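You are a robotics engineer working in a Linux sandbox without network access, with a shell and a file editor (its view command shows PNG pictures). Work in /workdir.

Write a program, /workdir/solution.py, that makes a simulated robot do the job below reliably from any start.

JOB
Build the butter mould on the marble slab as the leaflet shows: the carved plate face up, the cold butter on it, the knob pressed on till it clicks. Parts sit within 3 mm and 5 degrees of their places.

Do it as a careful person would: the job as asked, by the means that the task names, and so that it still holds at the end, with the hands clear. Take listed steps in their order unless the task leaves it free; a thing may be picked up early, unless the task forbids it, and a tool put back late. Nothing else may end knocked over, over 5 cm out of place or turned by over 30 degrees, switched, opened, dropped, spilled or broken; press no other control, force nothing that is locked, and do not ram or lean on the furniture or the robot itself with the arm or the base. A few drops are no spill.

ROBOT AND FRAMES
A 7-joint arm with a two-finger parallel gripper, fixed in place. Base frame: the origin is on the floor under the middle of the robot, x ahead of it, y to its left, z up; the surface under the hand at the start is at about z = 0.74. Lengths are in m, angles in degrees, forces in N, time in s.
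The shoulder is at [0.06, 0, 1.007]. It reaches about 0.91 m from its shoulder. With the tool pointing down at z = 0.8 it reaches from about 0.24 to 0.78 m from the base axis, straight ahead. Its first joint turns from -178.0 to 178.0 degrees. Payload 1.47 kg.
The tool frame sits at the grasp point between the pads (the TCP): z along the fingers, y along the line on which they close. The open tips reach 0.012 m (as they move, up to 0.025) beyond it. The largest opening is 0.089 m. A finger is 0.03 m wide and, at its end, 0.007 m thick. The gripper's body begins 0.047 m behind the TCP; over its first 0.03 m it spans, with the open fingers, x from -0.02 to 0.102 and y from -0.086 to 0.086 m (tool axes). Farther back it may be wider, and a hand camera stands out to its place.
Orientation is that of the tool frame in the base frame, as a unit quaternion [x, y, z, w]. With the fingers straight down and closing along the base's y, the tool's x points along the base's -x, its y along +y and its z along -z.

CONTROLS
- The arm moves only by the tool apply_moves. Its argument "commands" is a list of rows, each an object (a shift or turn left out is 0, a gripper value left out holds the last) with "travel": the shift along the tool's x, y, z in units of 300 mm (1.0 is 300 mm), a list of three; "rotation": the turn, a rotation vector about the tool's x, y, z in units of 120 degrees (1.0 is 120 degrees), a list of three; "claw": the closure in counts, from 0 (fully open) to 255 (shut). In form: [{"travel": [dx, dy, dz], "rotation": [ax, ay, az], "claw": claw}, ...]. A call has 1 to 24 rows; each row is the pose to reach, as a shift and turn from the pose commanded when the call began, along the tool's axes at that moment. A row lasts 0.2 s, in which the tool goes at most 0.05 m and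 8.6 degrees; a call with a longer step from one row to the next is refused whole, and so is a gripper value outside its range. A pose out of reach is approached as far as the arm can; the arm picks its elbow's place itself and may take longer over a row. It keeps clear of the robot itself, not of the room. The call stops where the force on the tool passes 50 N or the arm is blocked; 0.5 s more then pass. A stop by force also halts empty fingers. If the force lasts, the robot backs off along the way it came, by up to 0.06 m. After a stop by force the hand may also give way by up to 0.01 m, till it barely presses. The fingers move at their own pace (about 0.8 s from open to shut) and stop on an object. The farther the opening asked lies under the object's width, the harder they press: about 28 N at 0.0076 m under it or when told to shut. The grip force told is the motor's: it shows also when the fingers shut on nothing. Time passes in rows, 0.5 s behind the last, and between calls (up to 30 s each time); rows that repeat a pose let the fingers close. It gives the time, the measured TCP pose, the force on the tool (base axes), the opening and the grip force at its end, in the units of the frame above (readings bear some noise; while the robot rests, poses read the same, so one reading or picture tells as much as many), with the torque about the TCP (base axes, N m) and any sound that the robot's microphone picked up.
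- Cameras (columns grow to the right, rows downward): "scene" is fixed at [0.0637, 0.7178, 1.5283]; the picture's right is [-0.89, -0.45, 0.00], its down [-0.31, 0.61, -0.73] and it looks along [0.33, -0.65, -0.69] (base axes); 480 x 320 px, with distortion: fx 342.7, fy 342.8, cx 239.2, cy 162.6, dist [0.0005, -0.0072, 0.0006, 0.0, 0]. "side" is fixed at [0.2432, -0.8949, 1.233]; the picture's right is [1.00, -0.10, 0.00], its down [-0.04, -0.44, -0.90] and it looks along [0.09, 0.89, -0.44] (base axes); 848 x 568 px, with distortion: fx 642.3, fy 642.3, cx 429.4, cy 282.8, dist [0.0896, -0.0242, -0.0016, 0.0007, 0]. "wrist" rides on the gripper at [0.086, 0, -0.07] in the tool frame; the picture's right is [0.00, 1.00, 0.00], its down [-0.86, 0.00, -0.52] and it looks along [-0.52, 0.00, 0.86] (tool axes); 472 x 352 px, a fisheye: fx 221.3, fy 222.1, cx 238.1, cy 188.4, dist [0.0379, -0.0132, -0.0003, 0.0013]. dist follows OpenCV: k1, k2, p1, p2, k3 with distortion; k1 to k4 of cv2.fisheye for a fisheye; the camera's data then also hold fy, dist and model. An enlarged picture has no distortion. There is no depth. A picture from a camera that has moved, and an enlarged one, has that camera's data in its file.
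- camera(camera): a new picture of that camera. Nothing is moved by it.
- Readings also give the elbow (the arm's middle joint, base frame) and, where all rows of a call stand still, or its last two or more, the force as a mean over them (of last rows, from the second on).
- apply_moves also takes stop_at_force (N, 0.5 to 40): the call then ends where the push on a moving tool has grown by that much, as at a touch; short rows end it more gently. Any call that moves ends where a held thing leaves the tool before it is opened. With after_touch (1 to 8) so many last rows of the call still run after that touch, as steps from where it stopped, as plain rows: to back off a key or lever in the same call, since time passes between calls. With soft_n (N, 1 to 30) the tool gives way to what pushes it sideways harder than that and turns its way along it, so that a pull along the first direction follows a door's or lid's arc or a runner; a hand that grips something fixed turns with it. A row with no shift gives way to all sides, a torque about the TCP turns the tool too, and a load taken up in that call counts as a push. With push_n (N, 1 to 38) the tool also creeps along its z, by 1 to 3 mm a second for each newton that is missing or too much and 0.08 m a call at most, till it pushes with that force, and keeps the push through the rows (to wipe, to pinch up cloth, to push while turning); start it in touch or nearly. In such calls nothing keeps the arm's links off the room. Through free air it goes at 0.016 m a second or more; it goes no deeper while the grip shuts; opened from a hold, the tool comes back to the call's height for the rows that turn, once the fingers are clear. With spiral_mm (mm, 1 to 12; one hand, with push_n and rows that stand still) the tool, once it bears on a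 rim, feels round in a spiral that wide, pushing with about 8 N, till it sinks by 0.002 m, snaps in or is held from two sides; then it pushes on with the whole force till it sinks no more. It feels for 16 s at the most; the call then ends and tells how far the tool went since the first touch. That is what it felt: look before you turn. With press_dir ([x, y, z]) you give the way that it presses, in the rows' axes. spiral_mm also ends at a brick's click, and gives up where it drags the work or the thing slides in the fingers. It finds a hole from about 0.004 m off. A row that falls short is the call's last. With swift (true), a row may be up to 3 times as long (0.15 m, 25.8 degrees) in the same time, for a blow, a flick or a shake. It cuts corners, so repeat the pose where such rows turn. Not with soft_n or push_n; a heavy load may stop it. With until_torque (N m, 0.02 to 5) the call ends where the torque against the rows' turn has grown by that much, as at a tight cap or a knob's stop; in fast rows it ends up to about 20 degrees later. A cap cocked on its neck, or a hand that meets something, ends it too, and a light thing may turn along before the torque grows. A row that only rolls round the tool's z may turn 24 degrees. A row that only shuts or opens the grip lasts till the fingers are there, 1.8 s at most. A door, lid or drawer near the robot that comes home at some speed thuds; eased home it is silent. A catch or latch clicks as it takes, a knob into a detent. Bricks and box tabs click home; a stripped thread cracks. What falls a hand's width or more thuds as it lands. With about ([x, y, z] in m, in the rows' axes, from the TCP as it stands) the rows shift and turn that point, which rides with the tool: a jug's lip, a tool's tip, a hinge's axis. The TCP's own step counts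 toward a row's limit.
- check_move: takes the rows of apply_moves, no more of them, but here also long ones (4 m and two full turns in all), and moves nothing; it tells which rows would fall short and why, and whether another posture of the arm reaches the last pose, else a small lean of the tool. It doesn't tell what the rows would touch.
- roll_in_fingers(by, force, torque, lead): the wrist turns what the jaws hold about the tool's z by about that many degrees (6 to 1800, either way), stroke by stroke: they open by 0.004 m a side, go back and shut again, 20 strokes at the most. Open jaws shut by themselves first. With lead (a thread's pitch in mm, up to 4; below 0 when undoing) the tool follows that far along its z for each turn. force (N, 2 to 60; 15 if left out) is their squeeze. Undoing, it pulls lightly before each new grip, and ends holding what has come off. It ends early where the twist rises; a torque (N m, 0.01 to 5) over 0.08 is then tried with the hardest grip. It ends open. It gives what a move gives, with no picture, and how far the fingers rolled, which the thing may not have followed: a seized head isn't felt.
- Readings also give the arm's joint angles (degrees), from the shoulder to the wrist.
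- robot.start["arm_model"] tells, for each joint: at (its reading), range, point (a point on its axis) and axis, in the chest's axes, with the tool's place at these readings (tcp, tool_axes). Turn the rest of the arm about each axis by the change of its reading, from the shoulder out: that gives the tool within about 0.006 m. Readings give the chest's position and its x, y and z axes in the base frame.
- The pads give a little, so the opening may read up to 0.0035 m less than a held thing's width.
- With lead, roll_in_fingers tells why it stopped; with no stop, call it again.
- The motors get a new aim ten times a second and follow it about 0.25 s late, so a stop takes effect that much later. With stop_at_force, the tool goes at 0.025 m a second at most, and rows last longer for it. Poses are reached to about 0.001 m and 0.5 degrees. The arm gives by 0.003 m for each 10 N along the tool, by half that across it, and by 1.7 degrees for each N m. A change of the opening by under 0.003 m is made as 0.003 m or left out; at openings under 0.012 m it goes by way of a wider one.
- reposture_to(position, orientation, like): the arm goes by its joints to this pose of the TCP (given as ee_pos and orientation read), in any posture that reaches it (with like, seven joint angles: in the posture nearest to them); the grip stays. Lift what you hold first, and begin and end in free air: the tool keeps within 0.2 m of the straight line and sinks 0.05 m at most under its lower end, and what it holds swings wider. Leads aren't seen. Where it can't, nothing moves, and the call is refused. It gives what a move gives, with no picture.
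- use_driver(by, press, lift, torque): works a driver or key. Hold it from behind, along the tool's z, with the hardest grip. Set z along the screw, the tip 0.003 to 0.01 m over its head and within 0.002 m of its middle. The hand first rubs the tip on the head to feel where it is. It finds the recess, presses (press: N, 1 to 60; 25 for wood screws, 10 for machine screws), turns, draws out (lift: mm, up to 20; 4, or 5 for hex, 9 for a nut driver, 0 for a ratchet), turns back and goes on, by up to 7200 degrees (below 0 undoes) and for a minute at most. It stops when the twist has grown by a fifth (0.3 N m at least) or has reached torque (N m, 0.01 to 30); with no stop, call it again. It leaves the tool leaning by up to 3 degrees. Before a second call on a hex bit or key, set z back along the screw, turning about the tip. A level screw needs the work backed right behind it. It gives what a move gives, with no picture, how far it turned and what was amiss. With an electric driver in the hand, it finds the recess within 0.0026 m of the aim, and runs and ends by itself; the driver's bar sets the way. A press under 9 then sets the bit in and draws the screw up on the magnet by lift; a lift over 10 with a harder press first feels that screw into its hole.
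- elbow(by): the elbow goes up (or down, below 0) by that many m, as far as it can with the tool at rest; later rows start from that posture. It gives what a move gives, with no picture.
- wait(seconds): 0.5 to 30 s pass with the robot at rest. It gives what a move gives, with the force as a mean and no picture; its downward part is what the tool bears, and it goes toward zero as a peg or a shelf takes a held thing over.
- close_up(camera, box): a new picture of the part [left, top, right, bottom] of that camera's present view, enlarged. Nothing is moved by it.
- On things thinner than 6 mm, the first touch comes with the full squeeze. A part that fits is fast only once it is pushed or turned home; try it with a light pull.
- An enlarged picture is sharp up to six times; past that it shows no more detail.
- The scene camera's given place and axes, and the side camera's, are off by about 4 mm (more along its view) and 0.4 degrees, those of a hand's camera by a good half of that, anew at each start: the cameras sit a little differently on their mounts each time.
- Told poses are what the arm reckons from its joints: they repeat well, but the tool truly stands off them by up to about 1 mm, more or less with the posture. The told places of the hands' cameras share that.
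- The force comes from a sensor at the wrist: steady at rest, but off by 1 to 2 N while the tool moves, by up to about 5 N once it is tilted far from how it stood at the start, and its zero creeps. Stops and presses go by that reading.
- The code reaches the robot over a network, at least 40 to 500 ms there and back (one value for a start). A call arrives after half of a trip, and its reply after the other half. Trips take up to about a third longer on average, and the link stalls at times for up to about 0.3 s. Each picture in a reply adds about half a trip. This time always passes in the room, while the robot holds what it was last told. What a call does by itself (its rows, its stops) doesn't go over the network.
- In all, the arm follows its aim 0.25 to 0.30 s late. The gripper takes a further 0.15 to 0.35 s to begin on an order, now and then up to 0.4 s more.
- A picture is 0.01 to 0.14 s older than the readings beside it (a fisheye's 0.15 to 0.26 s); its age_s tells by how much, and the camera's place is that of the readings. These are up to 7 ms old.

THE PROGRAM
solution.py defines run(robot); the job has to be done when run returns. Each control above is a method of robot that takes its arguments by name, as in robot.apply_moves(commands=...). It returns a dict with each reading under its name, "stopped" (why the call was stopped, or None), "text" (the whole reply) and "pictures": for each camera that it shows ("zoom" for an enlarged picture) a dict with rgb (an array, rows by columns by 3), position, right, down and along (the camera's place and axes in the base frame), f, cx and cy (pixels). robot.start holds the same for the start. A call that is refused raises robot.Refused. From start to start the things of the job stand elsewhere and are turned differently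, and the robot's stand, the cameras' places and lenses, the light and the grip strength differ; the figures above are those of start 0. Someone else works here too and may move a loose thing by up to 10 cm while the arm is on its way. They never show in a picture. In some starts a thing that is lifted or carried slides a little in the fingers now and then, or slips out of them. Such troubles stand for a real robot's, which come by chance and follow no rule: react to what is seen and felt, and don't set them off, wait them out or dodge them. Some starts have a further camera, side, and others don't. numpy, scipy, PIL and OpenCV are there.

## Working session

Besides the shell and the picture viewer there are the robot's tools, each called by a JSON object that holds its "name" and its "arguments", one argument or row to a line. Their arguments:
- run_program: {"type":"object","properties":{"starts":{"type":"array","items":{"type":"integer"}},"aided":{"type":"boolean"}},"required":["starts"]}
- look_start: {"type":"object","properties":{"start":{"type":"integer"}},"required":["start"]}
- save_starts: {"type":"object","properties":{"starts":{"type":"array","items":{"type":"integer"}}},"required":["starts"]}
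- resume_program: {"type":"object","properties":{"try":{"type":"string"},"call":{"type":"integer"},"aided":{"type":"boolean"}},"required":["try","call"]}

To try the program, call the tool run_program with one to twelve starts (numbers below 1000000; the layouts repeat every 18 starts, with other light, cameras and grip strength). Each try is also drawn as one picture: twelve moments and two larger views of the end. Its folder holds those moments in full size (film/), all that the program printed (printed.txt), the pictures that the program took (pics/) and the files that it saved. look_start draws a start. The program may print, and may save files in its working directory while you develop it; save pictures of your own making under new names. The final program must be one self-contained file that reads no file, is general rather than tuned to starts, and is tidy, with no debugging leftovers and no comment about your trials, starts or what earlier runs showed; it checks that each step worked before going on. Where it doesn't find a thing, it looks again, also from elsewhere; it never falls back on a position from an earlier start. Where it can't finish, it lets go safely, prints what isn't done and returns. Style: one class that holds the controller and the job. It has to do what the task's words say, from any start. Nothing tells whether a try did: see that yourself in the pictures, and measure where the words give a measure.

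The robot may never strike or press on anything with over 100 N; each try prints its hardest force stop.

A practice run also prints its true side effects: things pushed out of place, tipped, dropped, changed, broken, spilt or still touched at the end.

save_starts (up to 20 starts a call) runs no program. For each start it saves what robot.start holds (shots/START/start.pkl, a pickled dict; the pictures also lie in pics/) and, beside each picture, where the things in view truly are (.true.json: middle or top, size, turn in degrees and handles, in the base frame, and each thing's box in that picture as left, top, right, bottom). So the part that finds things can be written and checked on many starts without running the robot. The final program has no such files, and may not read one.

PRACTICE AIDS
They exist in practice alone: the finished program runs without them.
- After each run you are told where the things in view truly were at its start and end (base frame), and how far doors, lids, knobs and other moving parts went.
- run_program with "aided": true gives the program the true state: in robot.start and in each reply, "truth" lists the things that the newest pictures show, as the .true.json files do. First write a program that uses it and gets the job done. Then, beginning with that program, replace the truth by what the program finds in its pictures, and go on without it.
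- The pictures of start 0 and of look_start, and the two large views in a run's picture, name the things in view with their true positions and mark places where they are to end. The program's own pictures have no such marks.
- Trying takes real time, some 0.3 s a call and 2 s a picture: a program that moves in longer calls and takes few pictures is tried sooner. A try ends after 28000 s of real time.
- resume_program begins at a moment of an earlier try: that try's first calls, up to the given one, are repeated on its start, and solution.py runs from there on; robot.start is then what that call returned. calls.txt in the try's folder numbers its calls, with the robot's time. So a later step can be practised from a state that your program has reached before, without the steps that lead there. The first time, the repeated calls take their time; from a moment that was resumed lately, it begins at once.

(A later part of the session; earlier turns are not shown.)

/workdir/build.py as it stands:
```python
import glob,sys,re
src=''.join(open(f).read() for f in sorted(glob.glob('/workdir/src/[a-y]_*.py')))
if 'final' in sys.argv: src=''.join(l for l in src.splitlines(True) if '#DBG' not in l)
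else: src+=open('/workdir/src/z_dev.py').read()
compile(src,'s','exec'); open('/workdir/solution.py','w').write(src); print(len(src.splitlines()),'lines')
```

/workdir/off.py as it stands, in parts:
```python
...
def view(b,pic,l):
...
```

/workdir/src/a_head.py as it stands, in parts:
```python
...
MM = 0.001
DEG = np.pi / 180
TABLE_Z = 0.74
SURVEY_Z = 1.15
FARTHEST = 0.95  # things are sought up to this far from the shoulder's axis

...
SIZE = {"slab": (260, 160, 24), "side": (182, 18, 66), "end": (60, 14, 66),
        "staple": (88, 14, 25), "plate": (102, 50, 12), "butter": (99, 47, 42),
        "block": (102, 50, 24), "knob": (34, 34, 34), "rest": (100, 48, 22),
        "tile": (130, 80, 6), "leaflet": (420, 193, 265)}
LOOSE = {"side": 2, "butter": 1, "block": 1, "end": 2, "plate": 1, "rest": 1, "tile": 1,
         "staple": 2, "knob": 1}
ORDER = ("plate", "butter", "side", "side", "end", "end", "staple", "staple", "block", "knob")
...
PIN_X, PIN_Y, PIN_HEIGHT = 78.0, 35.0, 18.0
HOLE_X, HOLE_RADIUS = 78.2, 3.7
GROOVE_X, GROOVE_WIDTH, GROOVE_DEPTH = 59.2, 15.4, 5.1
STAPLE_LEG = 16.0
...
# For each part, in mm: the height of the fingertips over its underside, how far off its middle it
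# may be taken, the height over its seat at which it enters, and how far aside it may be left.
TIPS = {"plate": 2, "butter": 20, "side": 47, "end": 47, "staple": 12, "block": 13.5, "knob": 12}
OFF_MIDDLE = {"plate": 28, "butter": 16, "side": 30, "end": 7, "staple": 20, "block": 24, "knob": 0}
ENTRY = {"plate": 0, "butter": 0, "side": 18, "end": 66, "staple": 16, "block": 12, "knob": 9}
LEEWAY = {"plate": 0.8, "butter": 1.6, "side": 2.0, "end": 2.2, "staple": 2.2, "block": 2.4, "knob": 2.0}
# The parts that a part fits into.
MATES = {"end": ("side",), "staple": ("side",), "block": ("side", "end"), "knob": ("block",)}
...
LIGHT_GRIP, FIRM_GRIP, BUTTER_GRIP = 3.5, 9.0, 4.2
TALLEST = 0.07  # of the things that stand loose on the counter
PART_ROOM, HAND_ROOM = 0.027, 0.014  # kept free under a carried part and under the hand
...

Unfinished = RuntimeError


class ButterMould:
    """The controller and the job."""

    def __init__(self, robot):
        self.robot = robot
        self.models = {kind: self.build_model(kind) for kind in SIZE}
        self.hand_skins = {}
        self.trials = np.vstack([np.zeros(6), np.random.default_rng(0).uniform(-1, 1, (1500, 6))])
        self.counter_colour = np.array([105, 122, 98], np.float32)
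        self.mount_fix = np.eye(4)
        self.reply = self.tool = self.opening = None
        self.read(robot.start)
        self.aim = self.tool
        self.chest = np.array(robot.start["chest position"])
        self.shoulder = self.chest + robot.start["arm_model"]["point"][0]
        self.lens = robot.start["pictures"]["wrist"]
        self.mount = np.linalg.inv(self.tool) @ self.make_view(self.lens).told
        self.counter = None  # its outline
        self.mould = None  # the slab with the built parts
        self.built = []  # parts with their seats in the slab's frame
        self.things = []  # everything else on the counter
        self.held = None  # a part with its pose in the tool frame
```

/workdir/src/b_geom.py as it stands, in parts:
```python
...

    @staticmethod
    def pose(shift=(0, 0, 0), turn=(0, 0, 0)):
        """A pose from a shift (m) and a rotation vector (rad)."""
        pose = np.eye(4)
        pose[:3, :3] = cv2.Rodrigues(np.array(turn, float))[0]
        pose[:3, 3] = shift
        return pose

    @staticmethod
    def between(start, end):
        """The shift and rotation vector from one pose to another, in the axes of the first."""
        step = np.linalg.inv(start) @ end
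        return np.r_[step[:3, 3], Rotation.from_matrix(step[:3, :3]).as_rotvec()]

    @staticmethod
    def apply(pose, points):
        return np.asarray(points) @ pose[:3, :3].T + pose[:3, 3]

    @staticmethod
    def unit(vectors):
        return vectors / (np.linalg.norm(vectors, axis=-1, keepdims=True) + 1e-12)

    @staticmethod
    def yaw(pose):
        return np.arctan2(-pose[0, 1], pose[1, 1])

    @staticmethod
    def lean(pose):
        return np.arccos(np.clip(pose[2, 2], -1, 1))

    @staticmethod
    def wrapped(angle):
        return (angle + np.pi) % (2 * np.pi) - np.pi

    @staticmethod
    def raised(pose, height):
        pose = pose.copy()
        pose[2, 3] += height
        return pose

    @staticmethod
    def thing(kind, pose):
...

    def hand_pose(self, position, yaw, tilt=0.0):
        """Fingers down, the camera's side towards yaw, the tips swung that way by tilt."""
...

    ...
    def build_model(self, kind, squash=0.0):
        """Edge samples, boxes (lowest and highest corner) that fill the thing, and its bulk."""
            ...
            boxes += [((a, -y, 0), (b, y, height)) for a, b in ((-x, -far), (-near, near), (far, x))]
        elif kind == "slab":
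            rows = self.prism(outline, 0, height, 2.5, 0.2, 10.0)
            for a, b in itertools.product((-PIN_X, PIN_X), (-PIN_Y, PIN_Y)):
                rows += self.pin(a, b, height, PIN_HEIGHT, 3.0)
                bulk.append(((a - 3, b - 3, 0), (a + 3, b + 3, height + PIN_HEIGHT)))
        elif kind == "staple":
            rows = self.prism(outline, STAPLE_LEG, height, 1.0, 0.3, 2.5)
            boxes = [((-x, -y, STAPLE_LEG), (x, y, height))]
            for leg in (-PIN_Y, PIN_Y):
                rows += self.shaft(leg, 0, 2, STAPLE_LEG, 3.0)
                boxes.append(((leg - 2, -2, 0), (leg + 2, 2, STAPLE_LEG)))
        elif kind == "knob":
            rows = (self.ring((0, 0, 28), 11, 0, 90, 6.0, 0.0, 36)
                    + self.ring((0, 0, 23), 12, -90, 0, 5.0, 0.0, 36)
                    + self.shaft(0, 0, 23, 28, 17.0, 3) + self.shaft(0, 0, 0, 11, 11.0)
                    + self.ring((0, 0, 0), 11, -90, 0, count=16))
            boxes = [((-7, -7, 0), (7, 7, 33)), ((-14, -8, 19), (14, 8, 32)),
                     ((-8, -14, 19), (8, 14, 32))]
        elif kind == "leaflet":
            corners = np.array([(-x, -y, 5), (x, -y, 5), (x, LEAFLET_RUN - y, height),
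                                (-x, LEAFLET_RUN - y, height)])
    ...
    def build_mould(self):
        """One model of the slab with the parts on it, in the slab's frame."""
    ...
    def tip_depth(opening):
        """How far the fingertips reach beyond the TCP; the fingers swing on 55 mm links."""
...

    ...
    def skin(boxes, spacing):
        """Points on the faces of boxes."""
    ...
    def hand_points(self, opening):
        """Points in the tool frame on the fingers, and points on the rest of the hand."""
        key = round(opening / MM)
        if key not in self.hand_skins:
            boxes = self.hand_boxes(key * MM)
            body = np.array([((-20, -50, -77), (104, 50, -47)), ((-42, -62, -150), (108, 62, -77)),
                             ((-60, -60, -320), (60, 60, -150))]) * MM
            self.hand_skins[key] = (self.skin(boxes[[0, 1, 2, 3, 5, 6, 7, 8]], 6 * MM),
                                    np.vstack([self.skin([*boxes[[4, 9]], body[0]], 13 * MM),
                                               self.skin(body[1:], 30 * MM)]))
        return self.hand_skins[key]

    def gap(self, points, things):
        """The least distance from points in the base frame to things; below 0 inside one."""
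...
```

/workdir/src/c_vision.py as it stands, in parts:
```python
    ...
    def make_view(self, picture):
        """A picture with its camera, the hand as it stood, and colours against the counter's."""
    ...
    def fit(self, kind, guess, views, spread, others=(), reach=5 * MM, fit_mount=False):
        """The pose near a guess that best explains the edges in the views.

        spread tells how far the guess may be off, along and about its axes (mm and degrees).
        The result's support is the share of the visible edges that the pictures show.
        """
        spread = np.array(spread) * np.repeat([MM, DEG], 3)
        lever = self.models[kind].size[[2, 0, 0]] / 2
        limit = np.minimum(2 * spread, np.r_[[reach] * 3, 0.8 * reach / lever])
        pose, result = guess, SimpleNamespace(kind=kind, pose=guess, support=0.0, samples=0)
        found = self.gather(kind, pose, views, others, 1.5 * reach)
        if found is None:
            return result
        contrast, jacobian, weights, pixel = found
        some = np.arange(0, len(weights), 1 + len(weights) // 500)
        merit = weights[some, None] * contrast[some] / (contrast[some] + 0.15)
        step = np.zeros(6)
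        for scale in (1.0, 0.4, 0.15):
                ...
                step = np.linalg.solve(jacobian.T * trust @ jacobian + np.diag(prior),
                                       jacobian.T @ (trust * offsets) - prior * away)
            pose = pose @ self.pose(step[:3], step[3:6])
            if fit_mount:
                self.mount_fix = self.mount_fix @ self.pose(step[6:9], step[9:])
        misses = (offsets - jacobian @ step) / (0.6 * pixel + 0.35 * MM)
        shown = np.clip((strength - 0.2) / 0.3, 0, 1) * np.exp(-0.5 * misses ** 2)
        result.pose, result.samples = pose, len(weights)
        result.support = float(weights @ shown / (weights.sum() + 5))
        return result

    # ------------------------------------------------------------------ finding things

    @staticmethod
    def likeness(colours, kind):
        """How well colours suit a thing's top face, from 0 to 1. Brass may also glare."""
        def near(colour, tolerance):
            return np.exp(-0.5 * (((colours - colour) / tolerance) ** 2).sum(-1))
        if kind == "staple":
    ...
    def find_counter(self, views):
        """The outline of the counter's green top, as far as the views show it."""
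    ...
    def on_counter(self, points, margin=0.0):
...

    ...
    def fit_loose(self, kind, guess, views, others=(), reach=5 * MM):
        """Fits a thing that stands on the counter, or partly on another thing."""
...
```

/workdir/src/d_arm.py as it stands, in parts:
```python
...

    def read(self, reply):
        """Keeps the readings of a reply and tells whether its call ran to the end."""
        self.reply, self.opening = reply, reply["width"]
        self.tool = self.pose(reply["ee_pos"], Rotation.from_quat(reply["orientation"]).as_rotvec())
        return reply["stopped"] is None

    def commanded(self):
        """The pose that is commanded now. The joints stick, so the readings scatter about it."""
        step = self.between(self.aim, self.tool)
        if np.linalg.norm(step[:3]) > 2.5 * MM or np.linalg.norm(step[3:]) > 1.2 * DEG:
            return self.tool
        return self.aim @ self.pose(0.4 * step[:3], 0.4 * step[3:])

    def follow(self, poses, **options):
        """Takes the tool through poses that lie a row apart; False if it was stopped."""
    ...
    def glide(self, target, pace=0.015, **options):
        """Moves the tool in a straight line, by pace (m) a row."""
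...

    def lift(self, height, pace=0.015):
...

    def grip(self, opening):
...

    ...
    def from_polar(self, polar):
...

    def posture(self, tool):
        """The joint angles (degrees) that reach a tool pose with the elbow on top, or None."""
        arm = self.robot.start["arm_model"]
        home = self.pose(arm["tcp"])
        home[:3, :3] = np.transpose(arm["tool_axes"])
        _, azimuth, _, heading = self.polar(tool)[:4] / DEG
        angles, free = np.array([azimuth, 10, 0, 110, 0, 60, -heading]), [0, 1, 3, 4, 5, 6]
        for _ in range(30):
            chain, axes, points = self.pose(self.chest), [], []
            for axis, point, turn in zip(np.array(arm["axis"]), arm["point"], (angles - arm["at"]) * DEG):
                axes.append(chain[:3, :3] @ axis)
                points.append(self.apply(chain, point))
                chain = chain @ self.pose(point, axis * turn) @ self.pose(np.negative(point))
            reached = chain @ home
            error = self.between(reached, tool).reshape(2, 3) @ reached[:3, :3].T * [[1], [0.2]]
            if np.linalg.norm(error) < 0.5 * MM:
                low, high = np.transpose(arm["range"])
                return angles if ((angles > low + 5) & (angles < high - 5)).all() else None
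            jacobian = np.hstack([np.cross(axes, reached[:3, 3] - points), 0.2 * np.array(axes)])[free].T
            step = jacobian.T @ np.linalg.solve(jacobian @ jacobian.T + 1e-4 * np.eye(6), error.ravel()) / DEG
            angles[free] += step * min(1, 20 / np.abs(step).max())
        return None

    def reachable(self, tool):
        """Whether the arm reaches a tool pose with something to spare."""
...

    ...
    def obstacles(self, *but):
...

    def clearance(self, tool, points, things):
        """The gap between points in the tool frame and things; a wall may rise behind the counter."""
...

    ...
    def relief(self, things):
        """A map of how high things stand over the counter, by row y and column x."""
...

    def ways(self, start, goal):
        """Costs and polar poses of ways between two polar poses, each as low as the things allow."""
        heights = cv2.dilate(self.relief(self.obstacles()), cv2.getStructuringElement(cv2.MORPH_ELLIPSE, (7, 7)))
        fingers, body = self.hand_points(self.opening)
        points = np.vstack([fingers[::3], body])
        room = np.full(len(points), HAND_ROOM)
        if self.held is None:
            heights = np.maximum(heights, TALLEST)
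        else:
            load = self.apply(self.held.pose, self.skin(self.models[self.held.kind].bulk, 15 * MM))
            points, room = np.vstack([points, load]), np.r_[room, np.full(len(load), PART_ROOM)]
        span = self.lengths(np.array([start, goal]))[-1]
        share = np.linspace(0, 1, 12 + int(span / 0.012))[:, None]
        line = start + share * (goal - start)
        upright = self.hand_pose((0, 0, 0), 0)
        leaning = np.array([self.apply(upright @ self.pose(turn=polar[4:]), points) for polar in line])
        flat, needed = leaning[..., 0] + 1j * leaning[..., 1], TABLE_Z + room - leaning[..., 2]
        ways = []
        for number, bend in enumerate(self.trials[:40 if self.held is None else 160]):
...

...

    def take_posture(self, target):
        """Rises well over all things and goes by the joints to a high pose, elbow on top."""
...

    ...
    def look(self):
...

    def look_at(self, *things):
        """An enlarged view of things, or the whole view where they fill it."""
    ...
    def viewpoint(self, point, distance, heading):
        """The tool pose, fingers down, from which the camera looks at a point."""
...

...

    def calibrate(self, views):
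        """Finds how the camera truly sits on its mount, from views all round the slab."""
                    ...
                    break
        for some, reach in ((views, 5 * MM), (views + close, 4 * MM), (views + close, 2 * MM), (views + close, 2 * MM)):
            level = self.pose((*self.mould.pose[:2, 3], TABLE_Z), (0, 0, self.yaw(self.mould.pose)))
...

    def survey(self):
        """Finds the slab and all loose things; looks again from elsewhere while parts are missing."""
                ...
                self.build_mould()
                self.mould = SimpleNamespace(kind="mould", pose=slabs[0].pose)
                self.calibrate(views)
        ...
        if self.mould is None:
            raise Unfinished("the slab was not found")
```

```bash
cd /workdir && python3 - <<'E'
def sub(f,a,b,n=1):
    s=open(f).read(); assert a in s,(f,a); open(f,'w').write(s.replace(a,b,n))
def cut(f,a,b,new):
    s=open(f).read(); i=s.index(a); j=s.index(b,i) if b else len(s); open(f,'w').write(s[:i]+new+s[j:])
h,g,c,d='src/a_head.py','src/b_geom.py','src/c_vision.py','src/d_arm.py'
sub(h,'"knob": 12}\nOFF','"knob": 5}\nOFF')
sub(h,'LEEWAY = ','RELEASE = {"plate": 1.5, "butter": 1.5, "side": 10.5, "end": 10.5, "staple": 7, "block": 2, "knob": 0}\nLEEWAY = ')
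sub(h,"may be taken, the height over its seat at which it enters, and how far aside it may be left.","may be taken, the heights over its seat at which it enters and below which it may be let go, and\n# how far beside its place it may be left.")
sub(h,'FARTHEST = 0.95','WALL_DISTANCE = 0.78  # beyond this, what is not counter may be wall\nFARTHEST = 0.95')
sub(h,'''

Unfinished = RuntimeError

''','''
UP, ALONG = np.array([0.0, 0.0, 1.0]), np.array([1.0, 0.0, 0.0])

''')
sub(h,'''        self.held = None  # a part with its pose in the tool frame
''','''        self.missing = []  # things that are not where they were last known to be
        self.held = None  # a part with its pose in the tool frame
        self.clicked = False
''')
sub(h,'''        self.reply = self.tool = self.opening = None
''','''        self.reply = self.tool = self.opening = self.held = None
''')
sub(h,'''        self.held = None  # a part with its pose in the tool frame
''','')
sub(h,'''        self.reply = self.tool = self.opening = self.held = None
''','''        self.reply = self.tool = self.opening = None
        self.held = None  # a part with its pose in the tool frame
''')
sub(g,'''            boxes = [((-x, -y, STAPLE_LEG), (x, y, height))]
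''','''            boxes, bulk = [((-x, -y, STAPLE_LEG), (x, y, height))], [((-x, -y, STAPLE_LEG), (x, y, height))]
''')
sub(g,'''                boxes.append(((leg - 2, -2, 0), (leg + 2, 2, STAPLE_LEG)))
''','''                boxes.append(((leg - 2, -2, 0), (leg + 2, 2, STAPLE_LEG)))
                bulk.append(((leg - 3, -3, 0), (leg + 3, 3, STAPLE_LEG)))
''')
sub(g,'''self.skin(body[1:], 30 * MM)]))''','''self.skin(body[1:], 23 * MM)]))''')
sub(c,'raise Unfinished(','raise RuntimeError(')
sub(c,'''        result.support = float(weights @ shown / (weights.sum() + 5))
        return result
''','''        result.support = float(weights @ shown / (weights.sum() + 5))
        result.merit = float(weights @ (shown - 0.4))
        return result

    def best_fit(self, kind, guesses, views, spread, others=(), reach=5 * MM):
        """The best of the fits near several guesses, refined."""
        best = max((self.fit(kind, guess, views, spread, others, reach) for guess in guesses),
                   key=lambda fit: fit.support)
        return self.fit(kind, best.pose, views, spread, others, 2 * MM)
''')
sub(c,'support=0.0, samples=0)','support=0.0, merit=0.0, samples=0)')
sub(c,'''The result's support is the share of the visible edges that the pictures show.''','''The result's support is the share of the visible edges that the pictures show, and its
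        merit their number, less those that are not shown.''')

cut(d,'    def read(self, reply):','    def commanded','''    def read(self, reply):
        """Keeps the readings of a reply and tells whether its call ran to the end."""
        self.reply, self.opening = reply, reply["width"]
        self.tool = self.pose(reply["ee_pos"], Rotation.from_quat(reply["orientation"]).as_rotvec())
        if self.held is not None and (reply["finger_force"] < 1.0 or self.opening < self.held.width - 5 * MM):
            self.missing.append(self.thing(self.held.kind, self.tool @ self.held.pose))
            self.held = None
            raise InterruptedError(f"the {self.missing[-1].kind} slipped out of the fingers")
        return reply["stopped"] is None

''')
cut(d,'    def ways(self, start, goal):','    def take_posture','''    @staticmethod
    def lengths(way, lever=0.1):
        """The distance along polar poses; a turn counts as the way of a point on a lever."""
        step = np.diff(way, axis=0)
        shift = np.linalg.norm([step[:, 0], way[1:, 0] * step[:, 1], step[:, 2]], axis=0)
        turn = np.abs(step[:, 1] + step[:, 3]) + np.linalg.norm(step[:, 4:], axis=1)
        return np.r_[0, np.cumsum(np.maximum(shift, lever * turn) + 1e-9)]

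    def ways(self, start, goal):
        """Costs and polar poses of bent ways between two polar poses, each as low as things allow."""
        heights = cv2.dilate(self.relief(self.obstacles()), cv2.getStructuringElement(cv2.MORPH_ELLIPSE, (7, 7)))
        fingers, body = self.hand_points(self.opening)
        points = np.vstack([fingers[::3], body[::2]])
        room = np.full(len(points), HAND_ROOM)
        if self.held is None:
            heights = np.maximum(heights, TALLEST)
        else:
            load = self.apply(self.held.pose, self.skin(self.models[self.held.kind].bulk, 15 * MM))
            points, room = np.vstack([points, load]), np.r_[room, np.full(len(load), PART_ROOM)]
        span = self.lengths(np.array([start, goal]))[-1]
        share = np.linspace(0, 1, 12 + int(span / 0.012))[:, None]
        line, bow, wave = start + share * (goal - start), np.sin(np.pi * share), np.sin(2 * np.pi * share)
        upright = self.hand_pose((0, 0, 0), 0)
        leaning = np.array([self.apply(upright @ self.pose(turn=polar[4:]), points) for polar in line])
        flat, needed = leaning[..., 0] + 1j * leaning[..., 1], TABLE_Z + room - leaning[..., 2]
        for number, bend in enumerate(self.trials[:40 if self.held is None else 160]):
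            way, size = line.copy(), min(0.4 * span + 0.02, 0.2) * (0.4, 1.0)[number % 2]
            way[:, :2] += (bend[:2] * bow + 0.4 * bend[2:4] * wave) * (size, 2 * size)
            way[:, 3:4] += bend[4] * bow * (goal[3] - start[3]) / 3
            places = complex(*self.shoulder[:2]) + way[:, :1] * np.exp(1j * way[:, 1:2])
            cells = self.cells((places + flat * np.exp(1j * (way[:, 1:2] + way[:, 3:4])))[..., None].view(float))
            least = np.maximum((heights[cells[..., 1], cells[..., 0]] + needed).max(1), min(start[2], goal[2]))
            way[:, 2] = 0
            marks = self.lengths(way)
            way[:, 2] = (least - 1.5 * np.maximum(np.abs(marks - marks[:, None]) - 0.015, 0)).max(1)
            toll = 1 + ((way[:, 2] + leaning[..., 2].min(1) - TABLE_Z) / 0.03) ** 2
            if self.held is not None:
                toll += 8 * ~self.on_counter(places.view(float), 0.07)
            if way[:, 0].min() > 0.17:
                yield np.diff(marks) @ toll[1:], way

    def route(self, target):
        """Tool poses, a row apart, that lead over and round all things to a target, or None."""
        start, goal = self.polar(self.commanded()), self.polar(target)
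        pace = 0.04 if self.held is None else 0.02
        for _, way in sorted(self.ways(start, goal), key=lambda option: option[0])[:40]:
            if all(self.posture(self.from_polar(polar)) is not None for polar in [*way[::6], way[-1]]):
                way[[0, -1], 2] = np.maximum(way[[0, -1], 2], (start[2] - 0.02, goal[2]))
                poses = []
                for leg in (np.array([start, way[0]]), way, np.array([way[-1], goal])):
                    marks = self.lengths(leg, pace / (7 * DEG))
                    poses += [self.from_polar([np.interp(mark, marks, column) for column in leg.T])
                              for mark in np.linspace(0, marks[-1], 2 + int(marks[-1] / pace))[1:]]
                return poses
        return None

    def travel(self, target):
        """Takes the tool to a pose by a free way; False if there is none or it was stopped."""
        poses = self.route(target)
        if poses is None:
            self.log("no route", target[:3, 3])  #DBG
            return False
        if not self.follow(poses):
            return False
        if abs(self.reply["joint angles"][2]) > 40:
            self.read(self.robot.elbow(by=0.2))
            self.log("elbow", self.reply["joint angles"], self.reply["stopped"])  #DBG
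        return np.linalg.norm(self.tool[:3, 3] - target[:3, 3]) < 0.015

''')
sub(d,'''                way[[0, -1], 2] = np.maximum(way[[0, -1], 2], (start[2] - 0.02, goal[2]))
''','')
sub(d,'''            way[:, 2] = 0
''','''            least[[0, -1]] = np.maximum(least[[0, -1]], (start[2], goal[2]))
            way[:, 2] = 0
''')
sub(d,'''                return angles if ((angles > low + 5) & (angles < high - 5)).all() else None''','''                bent = angles[5] > 12
                return angles if bent and ((angles > low + 5) & (angles < high - 5)).all() else None''')
cut(d,'    def calibrate(self, views):','        for some, reach in','''    def circle(self, point, headings, distance, subject=None):
        """Views of a point from several sides, enlarged on a subject if one is given."""
        azimuth, views = self.polar(self.pose(point))[1], []
        hand = np.vstack(self.hand_points(self.opening))
        for heading in headings if self.polar(self.tool)[3] > 0 else headings[::-1]:
            for farther, inward in sorted(itertools.product((0, 0.05, 0.1), (0, 0.04, 0.08, 0.12, 0.17, -0.05)),
                                          key=lambda change: np.abs(change).sum()):
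                polar = self.polar(self.viewpoint(point, distance + farther, azimuth + heading * DEG))
                tool = self.from_polar(polar - (inward, 0, 0, 0, 0, 0, 0))
                if self.reachable(tool) and self.clearance(tool, hand, self.obstacles()) > 0.03 and self.travel(tool):
                    views.append(self.look() if subject is None else self.look_at(subject))
                    break
        return views

    def calibrate(self, views):
        """Finds how the camera truly sits on its mount, from views all round the slab."""
        close = self.circle(self.apply(self.mould.pose, (0, 0, SIZE["slab"][2] * MM)), ALL_ROUND, 0.27, self.mould)
''')
sub(d,'raise Unfinished(','raise RuntimeError(')
sub(d,'self.mould = SimpleNamespace(kind="mould", pose=slabs[0].pose)','self.mould = self.thing("mould", slabs[0].pose)')
sub(h,'UP, ALONG','ALL_ROUND = (135, 45, -45, -135)  # headings of the hand for views from all sides\nUP, ALONG')
open(d,'a').write('\n')
E
cat > src/e_plan.py <<'E'

    # ------------------------------------------------------------------ planning

    def seat_between(self, x):
        """The seat across both sides, at their grooves or holes that lie near x (mm) on the slab."""
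        a, b = (self.apply(side.seat, (x * MM * np.sign(side.seat[0, 0]), 0, 0))
                for side in self.built if side.kind == "side")
        dx, dy, _ = (a - b) * np.sign(a[1] - b[1])
        return self.pose((*(a + b)[:2] / 2, SIZE["slab"][2] * MM), (0, 0, np.arctan2(dy, dx)))

    def seats(self, kind):
        """The places of the parts of a kind in the slab's frame, by the parts as they sit."""
        floor = self.pose((0, 0, SIZE["slab"][2] * MM))
        if kind == "plate":
            return [floor]
        if kind == "butter":
            return [self.raised(floor, SIZE["plate"][2] * MM)]
        if kind == "side":
            return [floor @ self.pose(turn=(0, 0, turn)) @ self.pose((0, PIN_Y * MM, 0)) for turn in (0, np.pi)]
        if kind == "end":
            return [self.seat_between(x) for x in (-GROOVE_X, GROOVE_X)]
        if kind == "staple":
            return [self.raised(self.seat_between(x), (SIZE["side"][2] - STAPLE_LEG) * MM) for x in (-HOLE_X, HOLE_X)]
        if kind == "block":
            sides, ends = ([part.seat for part in self.built if part.kind == k] for k in ("side", "end"))
            return [self.pose((np.mean(ends, axis=0)[0, 3], np.mean(sides, axis=0)[1, 3],
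                               floor[2, 3] + (SIZE["plate"][2] + SIZE["butter"][2]) * MM),
                              (0, 0, np.mean([np.arctan(side[1, 0] / side[0, 0]) for side in sides])))]
        return [self.pose(self.apply(part.seat, (0, 0, SIZE["block"][2] * MM)))
                for part in self.built if part.kind == "block"]

    @staticmethod
    def turns(kind):
        """The turns about its upright axis that leave a part looking the same."""
        return np.arange(0, 360, {"side": 360, "knob": 30}.get(kind, 180)) * DEG

    def slots(self, kind):
        """The free seats of a kind, each with every turn in which a part may sit there."""
        taken = [part.number for part in self.built if part.kind == kind]
        return [SimpleNamespace(kind=kind, number=number, turn=turn)
                for number in range(LOOSE[kind]) if number not in taken for turn in self.turns(kind)]

    def goal(self, slot):
        """The pose in the base frame of a part that sits in a slot."""
        return self.mould.pose @ self.seats(slot.kind)[slot.number] @ self.pose(turn=(0, 0, slot.turn))

    def misfit(self, pose, slot):
        """How far (mm) a part's lower corners lie beside their places, and how high over them."""
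        size = self.models[slot.kind].size * (slot.kind != "knob")
        corners = np.array([(-1, -1, 0), (-1, 1, 0), (1, -1, 0), (1, 1, 0)]) * size / 2
        error = (self.apply(np.linalg.inv(self.goal(slot)) @ pose, corners) - corners) / MM
        return np.abs(error[:, :2]).max(), error[:, 2].mean()

    def grasps(self, kind):
        """Costs and tool poses in the frame of an upright part that suit its seat, the cheapest first."""
        depth = self.tip_depth((SIZE[kind][1] - 2) * MM)
        grasps = []
        for heading, tilt, share in itertools.product(
                self.turns("knob" if kind == "knob" else "plate"), (0, 8, -8, 16, -16, 25, -25),
                (0, 0.5, -0.5, 1, -1) if OFF_MIDDLE[kind] else (0,)):
            tips = np.array([share * OFF_MIDDLE[kind], 0, TIPS[kind] + 15 * np.sin(abs(tilt) * DEG)]) * MM
            grasps.append((abs(tilt) / 8 + 1.5 * abs(share),
                           self.hand_pose(tips, heading, tilt * DEG) @ self.pose((0, 0, -depth))))
        return sorted(grasps, key=lambda grasp: grasp[0])

    def awkwardness(self, tool, opening, things):
        """The cost of having the open hand at a pose and lifting it from there; inf if it can't be."""
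        fingers, body = (min(self.clearance(tool, points, things), self.apply(tool, points)[:, 2].min() - TABLE_Z + spare) / MM
                         for points, spare in zip(self.hand_points(opening), (0, -5 * MM)))
        lifted = self.raised(tool, max(TABLE_Z + TALLEST + 0.045 - tool[2, 3], 0.05))
        if fingers < 0.9 or body < 3.0 or not (self.reachable(lifted) and self.reachable(tool)):
            return np.inf
        heading = abs(self.polar(tool)[3]) / DEG
        return max(0, 5 - fingers) + max(0, 15 - body) / 3 + max(0, heading - 120) / 40

    def hold(self, part, grasp, width):
        """A grasp with the opening that best suits the things round a part, and its cost."""
        cost, opening = min((self.awkwardness(part.pose @ grasp, width + 2 * margin * MM, self.obstacles(part))
                             + (9 - margin) / 5, width + 2 * margin * MM) for margin in (9, 6, 4))
        return SimpleNamespace(part=part, grasp=grasp, width=width, opening=opening, cost=cost)

    def plan(self, part):
        """The cheapest hold in which an upright part can be taken and seated, with its slot, or None."""
        kind, best = part.kind, None
        width, others = SIZE[kind][1] * MM, self.obstacles(part, self.mould)
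        fingers = self.hand_points(width + 6 * MM)[0]
        for cost, grasp in self.grasps(kind) if self.lean(part.pose) < 20 * DEG else ():
            if best is not None and cost >= best.cost:
                break
            hold = self.hold(part, grasp, width)
            for slot in self.slots(kind) if hold.cost < np.inf else ():
                tool = self.raised(self.goal(slot) @ grasp, RELEASE[kind] * MM)
                swing = abs(self.polar(tool)[3] - self.polar(part.pose @ grasp)[3])
                total = cost + hold.cost + 0.1 * swing + self.awkwardness(tool, width + 8 * MM, others)
                if (total < (np.inf if best is None else best.cost)
                        and self.clearance(tool, fingers, [self.mould]) > 0.5 * MM
                        and self.reachable(self.raised(tool, ENTRY[kind] * MM + 0.035))):
                    best = SimpleNamespace(hold=hold, slot=slot, cost=total)
        return best
E
cat > src/g_job.py <<'E'

    # ------------------------------------------------------------------ taking and setting down

    def refit(self, part):
        """Corrects the pose of a loose part from a close view, and gives how far it was off."""
        views, others = [self.look_at(part)], [other for other in self.obstacles(part) if other.kind != "tile"]
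        fitted = self.fit_loose(part.kind, part.pose, views, others, 8 * MM)
        fitted = self.fit_loose(part.kind, fitted.pose, views, others, 3 * MM)
        self.log("refit", part.kind, fitted.support, self.mmdeg(np.linalg.inv(part.pose) @ fitted.pose))  #DBG
        if fitted.support < 0.6:
            self.lose(part)
        moved = np.abs(self.corners(fitted) - self.corners(part)).max()
        part.pose = fitted.pose
        return moved

    def lose(self, part):
        """Breaks a step off because a loose part is not as it was seen."""
        self.things = self.obstacles(part, self.mould)
        self.missing.append(part)
        raise InterruptedError(f"the {part.kind} is not where it was")

    def depth(self, kind, in_hand):
        """How far the fingers have to draw back to be clear of a part between them."""
        points = self.apply(in_hand, self.skin(self.models[kind].bulk, 5 * MM))
        return self.tip_depth(0.0) - points[np.abs(points[:, 0]) < 0.02, 2].min()

    def take(self, hold):
        """Closes the fingers on a loose part, lightly, and lifts it clear."""
        part, in_hand = hold.part, np.linalg.inv(hold.grasp)
        before = hold.grasp @ self.pose((0, 0, -self.depth(part.kind, in_hand) - 8 * MM))
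        self.grip(hold.opening)
        hover = self.raised(part.pose @ before, 0.01)
        if not self.travel(self.raised(hover, max(0, TABLE_Z + TALLEST + 0.03 - hover[2, 3]))):
            raise InterruptedError(f"the way to the {part.kind} is not free")
        for _ in range(3):
            moved = self.refit(part)
            near = np.linalg.norm((part.pose @ before - self.tool)[:3, 3]) < 4 * MM
            if not self.glide(part.pose @ before, stop_at_force=4):
                self.lose(part)
            if near and moved < 3 * MM:
                break
        if not self.glide(part.pose @ hold.grasp, 0.004, stop_at_force=4):
            self.lose(part)
        self.grip(hold.width + 2.5 * MM)
        self.grip(hold.width - (BUTTER_GRIP if part.kind == "butter" else LIGHT_GRIP) * MM)
        self.log("grip", self.opening / MM, self.reply["finger_force"])  #DBG
        self.held = SimpleNamespace(kind=part.kind, pose=in_hand, width=hold.width)
        if not (abs(self.opening - hold.width + MM) < 3.5 * MM and self.sight_held([self.look()], (0,))):
            self.held = None
            self.grip(hold.opening)
            self.lose(part)
        self.things = self.obstacles(part, self.mould)

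    def sight_held(self, views, slides=(0, 7, 14, 21)):
        """Corrects the pose of the held part, which may have slid down (mm); False if it is not seen."""
        kind, in_hand = self.held.kind, self.held.pose
        axes = np.abs(in_hand[:3, :3].T)
        spread = np.r_[axes @ (5, 2, 5), axes @ (0.5, 5, 0.8)]
        if kind == "butter":
            kind = "squeezed butter"
            self.models[kind] = self.build_model("butter", axes[:, 1] * ((self.held.width - self.opening) / MM + 0.7))
        elif kind == "knob":
            spread[3:] = 3, 3, 0.1
        guesses = [self.raised(self.tool @ in_hand, -slide * MM) for slide in slides]
        fitted = self.best_fit(kind, guesses, views, spread)
        self.log("held", fitted.support, self.mmdeg(np.linalg.inv(guesses[0]) @ fitted.pose))  #DBG
        if fitted.support > 0.5:
            self.held.pose = np.linalg.inv(self.tool) @ fitted.pose
        return fitted.support > 0.5

    def let_go(self):
        """Opens the fingers a little, draws them back and gives the part as it was left."""
        held, self.held = self.held, None
        part = self.thing(held.kind, self.tool @ held.pose)
        self.things.append(part)
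        self.grip(held.width + 8 * MM)
        self.glide(self.commanded() @ self.pose((0, 0, -self.depth(held.kind, held.pose) - 0.02)), 0.008)
        return part

    # ------------------------------------------------------------------ seating

    def sight_mould(self, views, others, mates=()):
        """Corrects the pose of the mould and the seats of some kinds of its parts from close views."""
        fitted = self.best_fit("mould", [self.mould.pose], views, (3, 3, 1, 0.15, 0.15, 1), others, 4 * MM)
        self.log("mould", fitted.support, self.mmdeg(np.linalg.inv(self.mould.pose) @ fitted.pose))  #DBG
        if fitted.support < 0.45:
            raise InterruptedError("the mould is not as it was")
        self.mould.pose = fitted.pose
        for member in self.built:
            if member.kind in mates:
                fitted = self.fit_member(member, views, others, (0.7, 0.7, 0.2, 0.3, 0.1, 0.4), 1.5 * MM)
                if fitted.support > 0.45:
                    member.seat = np.linalg.inv(self.mould.pose) @ fitted.pose
        self.build_mould()

    def fit_member(self, member, views, others, spread, reach):
        others = others + [self.thing(part.kind, self.mould.pose @ part.seat) for part in self.built if part is not member]
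        return self.fit(member.kind, self.mould.pose @ member.seat, views, spread, others, reach)

    def sight(self, slot):
        """Measures the held part and the mould in the same views."""
        part = self.thing(slot.kind, self.tool @ self.held.pose)
        views = [self.look(), self.look_at(part, self.thing(slot.kind, self.goal(slot)))]
        if not self.sight_held(views):
            raise InterruptedError(f"the {slot.kind} is not seen in the fingers")
        part.pose = self.tool @ self.held.pose
        self.sight_mould(views, [part, *self.things], MATES.get(slot.kind, ()))

    def seating(self, slot, *offset):
        """The tool pose that has the held part at an offset (mm) from its seat."""
        return self.goal(slot) @ self.pose(np.multiply(offset, MM)) @ np.linalg.inv(self.held.pose)

    def lower(self, slot, aside, force):
        """Lowers the held part till it bears or the fingers near the mould; gives its misfit."""
        fingers = self.hand_points(self.opening + 4 * MM)[0]
        lowest = next(height for height in np.arange(-2.5, 100, 0.5)
                      if self.gap(self.apply(self.seating(slot, *aside, height), fingers), [self.mould]) > 1.2 * MM)
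        self.glide(self.seating(slot, *aside, lowest), 0.004, stop_at_force=force)
        self.log("lowered", lowest, *self.misfit(self.tool @ self.held.pose, slot), self.reply["contact_force"])  #DBG
        return self.misfit(self.tool @ self.held.pose, slot)

    def insert(self, slot):
        """Brings the held part into its seat, far enough to be let go."""
        kind = slot.kind
        if not self.travel(self.seating(slot, 0, 16 * (kind == "side"), ENTRY[kind] + PART_ROOM / MM)):
            raise InterruptedError("the way to the mould is not free")
        self.sight(slot)
        if kind != "butter":
            self.grip(self.held.width - FIRM_GRIP * MM)
        for attempt in range(12):
            aside = self.trials[attempt, :2] * 0.12 * attempt * (ENTRY[kind] > 0)
            self.glide(self.seating(slot, *aside, ENTRY[kind] + 4), 0.005, stop_at_force=6)
            off, height = self.lower(slot, aside, 3)
            if RELEASE[kind] + 1 < height < ENTRY[kind] - 1:
                off, height = self.lower(slot, aside, 30 if kind == "knob" else 8)
            self.clicked |= "click" in self.reply["text"]
            if height > RELEASE[kind] + 1.5:
                self.sight(slot)
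                off, height = self.misfit(self.tool @ self.held.pose, slot)
            if height <= RELEASE[kind] + 1.5 and (ENTRY[kind] > 0 or off < 0.6 * LEEWAY[kind] + 0.03 * attempt):
                return
        self.lift((ENTRY[kind] + 10 - height) * MM, 0.005)
        raise InterruptedError(f"the {kind} does not go in")

    def inspect(self, part, slot):
        """Measures a part that was let go in a slot against the mould."""
        goal = self.goal(slot)
        views = [self.look(), self.look_at(self.thing(part.kind, goal))]
        self.sight_mould(views, self.things)
        goal = self.goal(slot)
        spread = (2, 2, 2, 1, 1.5, 1.5) if ENTRY[part.kind] else (2, 2, 0.3, 0.2, 0.2, 1.5)
        guesses = [self.raised(goal, height * MM) for height in np.arange(0, RELEASE[part.kind] + 2, 5)]
        fitted = self.best_fit(part.kind, guesses, views, spread, self.obstacles(part), 4 * MM)
        self.log("inspect", part.kind, fitted.support, self.mmdeg(np.linalg.inv(goal) @ fitted.pose))  #DBG
        if fitted.support < 0.55:
            self.lose(part)
        part.pose = fitted.pose

    def push_home(self, part, slot):
        """Presses a part that has entered its seat down with the shut fingers."""
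        top = self.raised(part.pose, self.models[part.kind].size[2]) @ self.pose((0.025 * (part.kind == "block"), 0, 0))
        self.grip(0.0)
        tools = [self.hand_pose(top[:3, 3] + self.tip_depth(0.0) * UP, self.yaw(top) + turn) for turn in self.turns("knob")]
        tool = min(tools, key=lambda tool: self.awkwardness(self.raised(tool, 0.005), 0.0, self.obstacles(part)))
        if not self.travel(self.raised(tool, 0.015)):
            raise InterruptedError("the way to the mould is not free")
        depth = self.misfit(part.pose, slot)[1] * MM + (12 if part.kind == "knob" else 3) * MM
        self.glide(self.raised(tool, -depth), 0.003, stop_at_force=32 if part.kind == "knob" else 8)
        self.clicked |= "click" in self.reply["text"]
        self.log("pushed", self.reply["text"][-200:])  #DBG
        self.lift(0.03, 0.008)
        self.grip(0.05)
        self.inspect(part, slot)

    def adopt(self, part):
        """Counts a loose part as built in if it sits in a slot, after pushing it home if need be."""
        kind = part.kind
        slot = min(self.slots(kind), key=lambda slot: self.misfit(part.pose, slot)[0])
        off, height = self.misfit(part.pose, slot)
        if self.lean(part.pose) < 8 * DEG and off < LEEWAY[kind] + 1 and (
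                2.0 < height < ENTRY[kind] - 1 or kind == "knob" and height < ENTRY[kind] and not self.clicked):
            self.push_home(part, slot)
            off, height = self.misfit(part.pose, slot)
        if self.lean(part.pose) > 3 * DEG or off > LEEWAY[kind] or abs(height) > 2.0:
            return False
        self.things = self.obstacles(part, self.mould)
        self.built.append(SimpleNamespace(kind=kind, number=slot.number, seat=np.linalg.inv(self.mould.pose) @ part.pose))
        self.build_mould()
        self.log("BUILT", kind, off, height, self.clicked)  #DBG
        return True

    # ------------------------------------------------------------------ the job

    def on_slab(self, part):
        local = self.apply(np.linalg.inv(self.mould.pose), self.corners(part))
        return (np.abs(local[..., :2]) < self.models["slab"].size[:2] / 2).all(-1).any()

    def advance(self, kind):
        """Takes the next step towards building in a part of a kind."""
        parts = [thing for thing in self.things if thing.kind == kind]
        parts = [part for part in parts if self.on_slab(part)] or parts
        if not parts:
            raise RuntimeError(f"the {kind} was not found")
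        if any(self.adopt(part) for part in parts):
            return
        plans = [plan for plan in map(self.plan, parts) if plan is not None]
        if not plans:
            return self.rearrange(parts)
        plan = min(plans, key=lambda plan: plan.cost)
        self.log("PLAN", kind, plan.cost, self.mmdeg(plan.hold.grasp), plan.hold.opening, plan.slot.number, plan.slot.turn / DEG)  #DBG
        self.take(plan.hold)
        self.insert(plan.slot)
        self.inspect(self.let_go(), plan.slot)

    def run(self):
        try:
            self.counter = self.find_counter([self.make_view(picture) for picture in self.robot.start["pictures"].values()])
            self.survey()
            for _ in range(40):
                if len(self.built) == len(ORDER):
                    break
                self.advance(ORDER[len(self.built)])
        except (RuntimeError, InterruptedError, self.robot.Refused) as reason:
            print(f"Not done: {', '.join(ORDER[len(self.built):])} ({reason}).")
        self.lift(0.08)


def run(robot):
    ButterMould(robot).run()
E
rm src/e_job.py; python3 build.py; cat t8.py
```

```text
1329 lines
from off import *
import data,sys,time
TT=pickle.load(open('truth.pkl','rb'))
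for i in range(18):
    b=mk(i); V,_=data.survey(i); b.counter=b.find_counter([view(b,p,l) for p,l in V])
    things=[SimpleNamespace(kind=k,pose=P) for k,P in (tpose(b,t) for t in TT[i])]
    b.build_mould(); b.mould=SimpleNamespace(kind='mould',pose=[t for t in things if t.kind=='slab'][0].pose); b.things=[t for t in things if t.kind!='slab']
    out=[]; t0=time.time()
    for kind in ORDER:
        plans=[(b.plan(p),p) for p in b.things if p.kind==kind]
        ok=[x for x in plans if x[0]]
        if not ok:
            part=plans[0][1]; out.append(f'**{kind} NONE r={b.polar(part.pose)[0]:.2f}'); plan=SimpleNamespace(number=b.free_seats(kind)[0])
        else:
            plan,part=min(ok,key=lambda x:x[0].cost)
            g=plan.grasp; tilt=np.degrees(np.arccos(-g[2,2]))
            b.opening=plan.opening; b.held=None; r1=b.route(b.raised(part.pose@g,.07))
            b.tool=b.raised(part.pose@g,.02); b.things=[t for t in b.things if t is not part]; b.held=SimpleNamespace(kind=kind,pose=np.linalg.inv(g)); b.opening=SIZE[kind][1]*MM
            r2=b.route(b.seating(plan,HOVER[kind])); b.tool=b.seating(plan,35); b.held=None
            out.append(f"{kind[:3]} {plan.cost:.1f}"+(f" t{tilt:.0f}" if tilt>1 else '')+(f" x{g[0,3]*1000:.0f}" if abs(g[0,3])>.001 and tilt<1 else '')+('' if r1 else ' **R1')+(f' h{max(p[2,3] for p in r2)*1000-740:.0f}' if r2 else ' **R2'))
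        b.things=[t for t in b.things if t is not part]
        b.built.append(SimpleNamespace(kind=kind,number=plan.number,seat=b.seats(kind)[plan.number])); b.build_mould()
    print(i,f'{time.time()-t0:.0f}s',' | '.join(out),flush=True)
```

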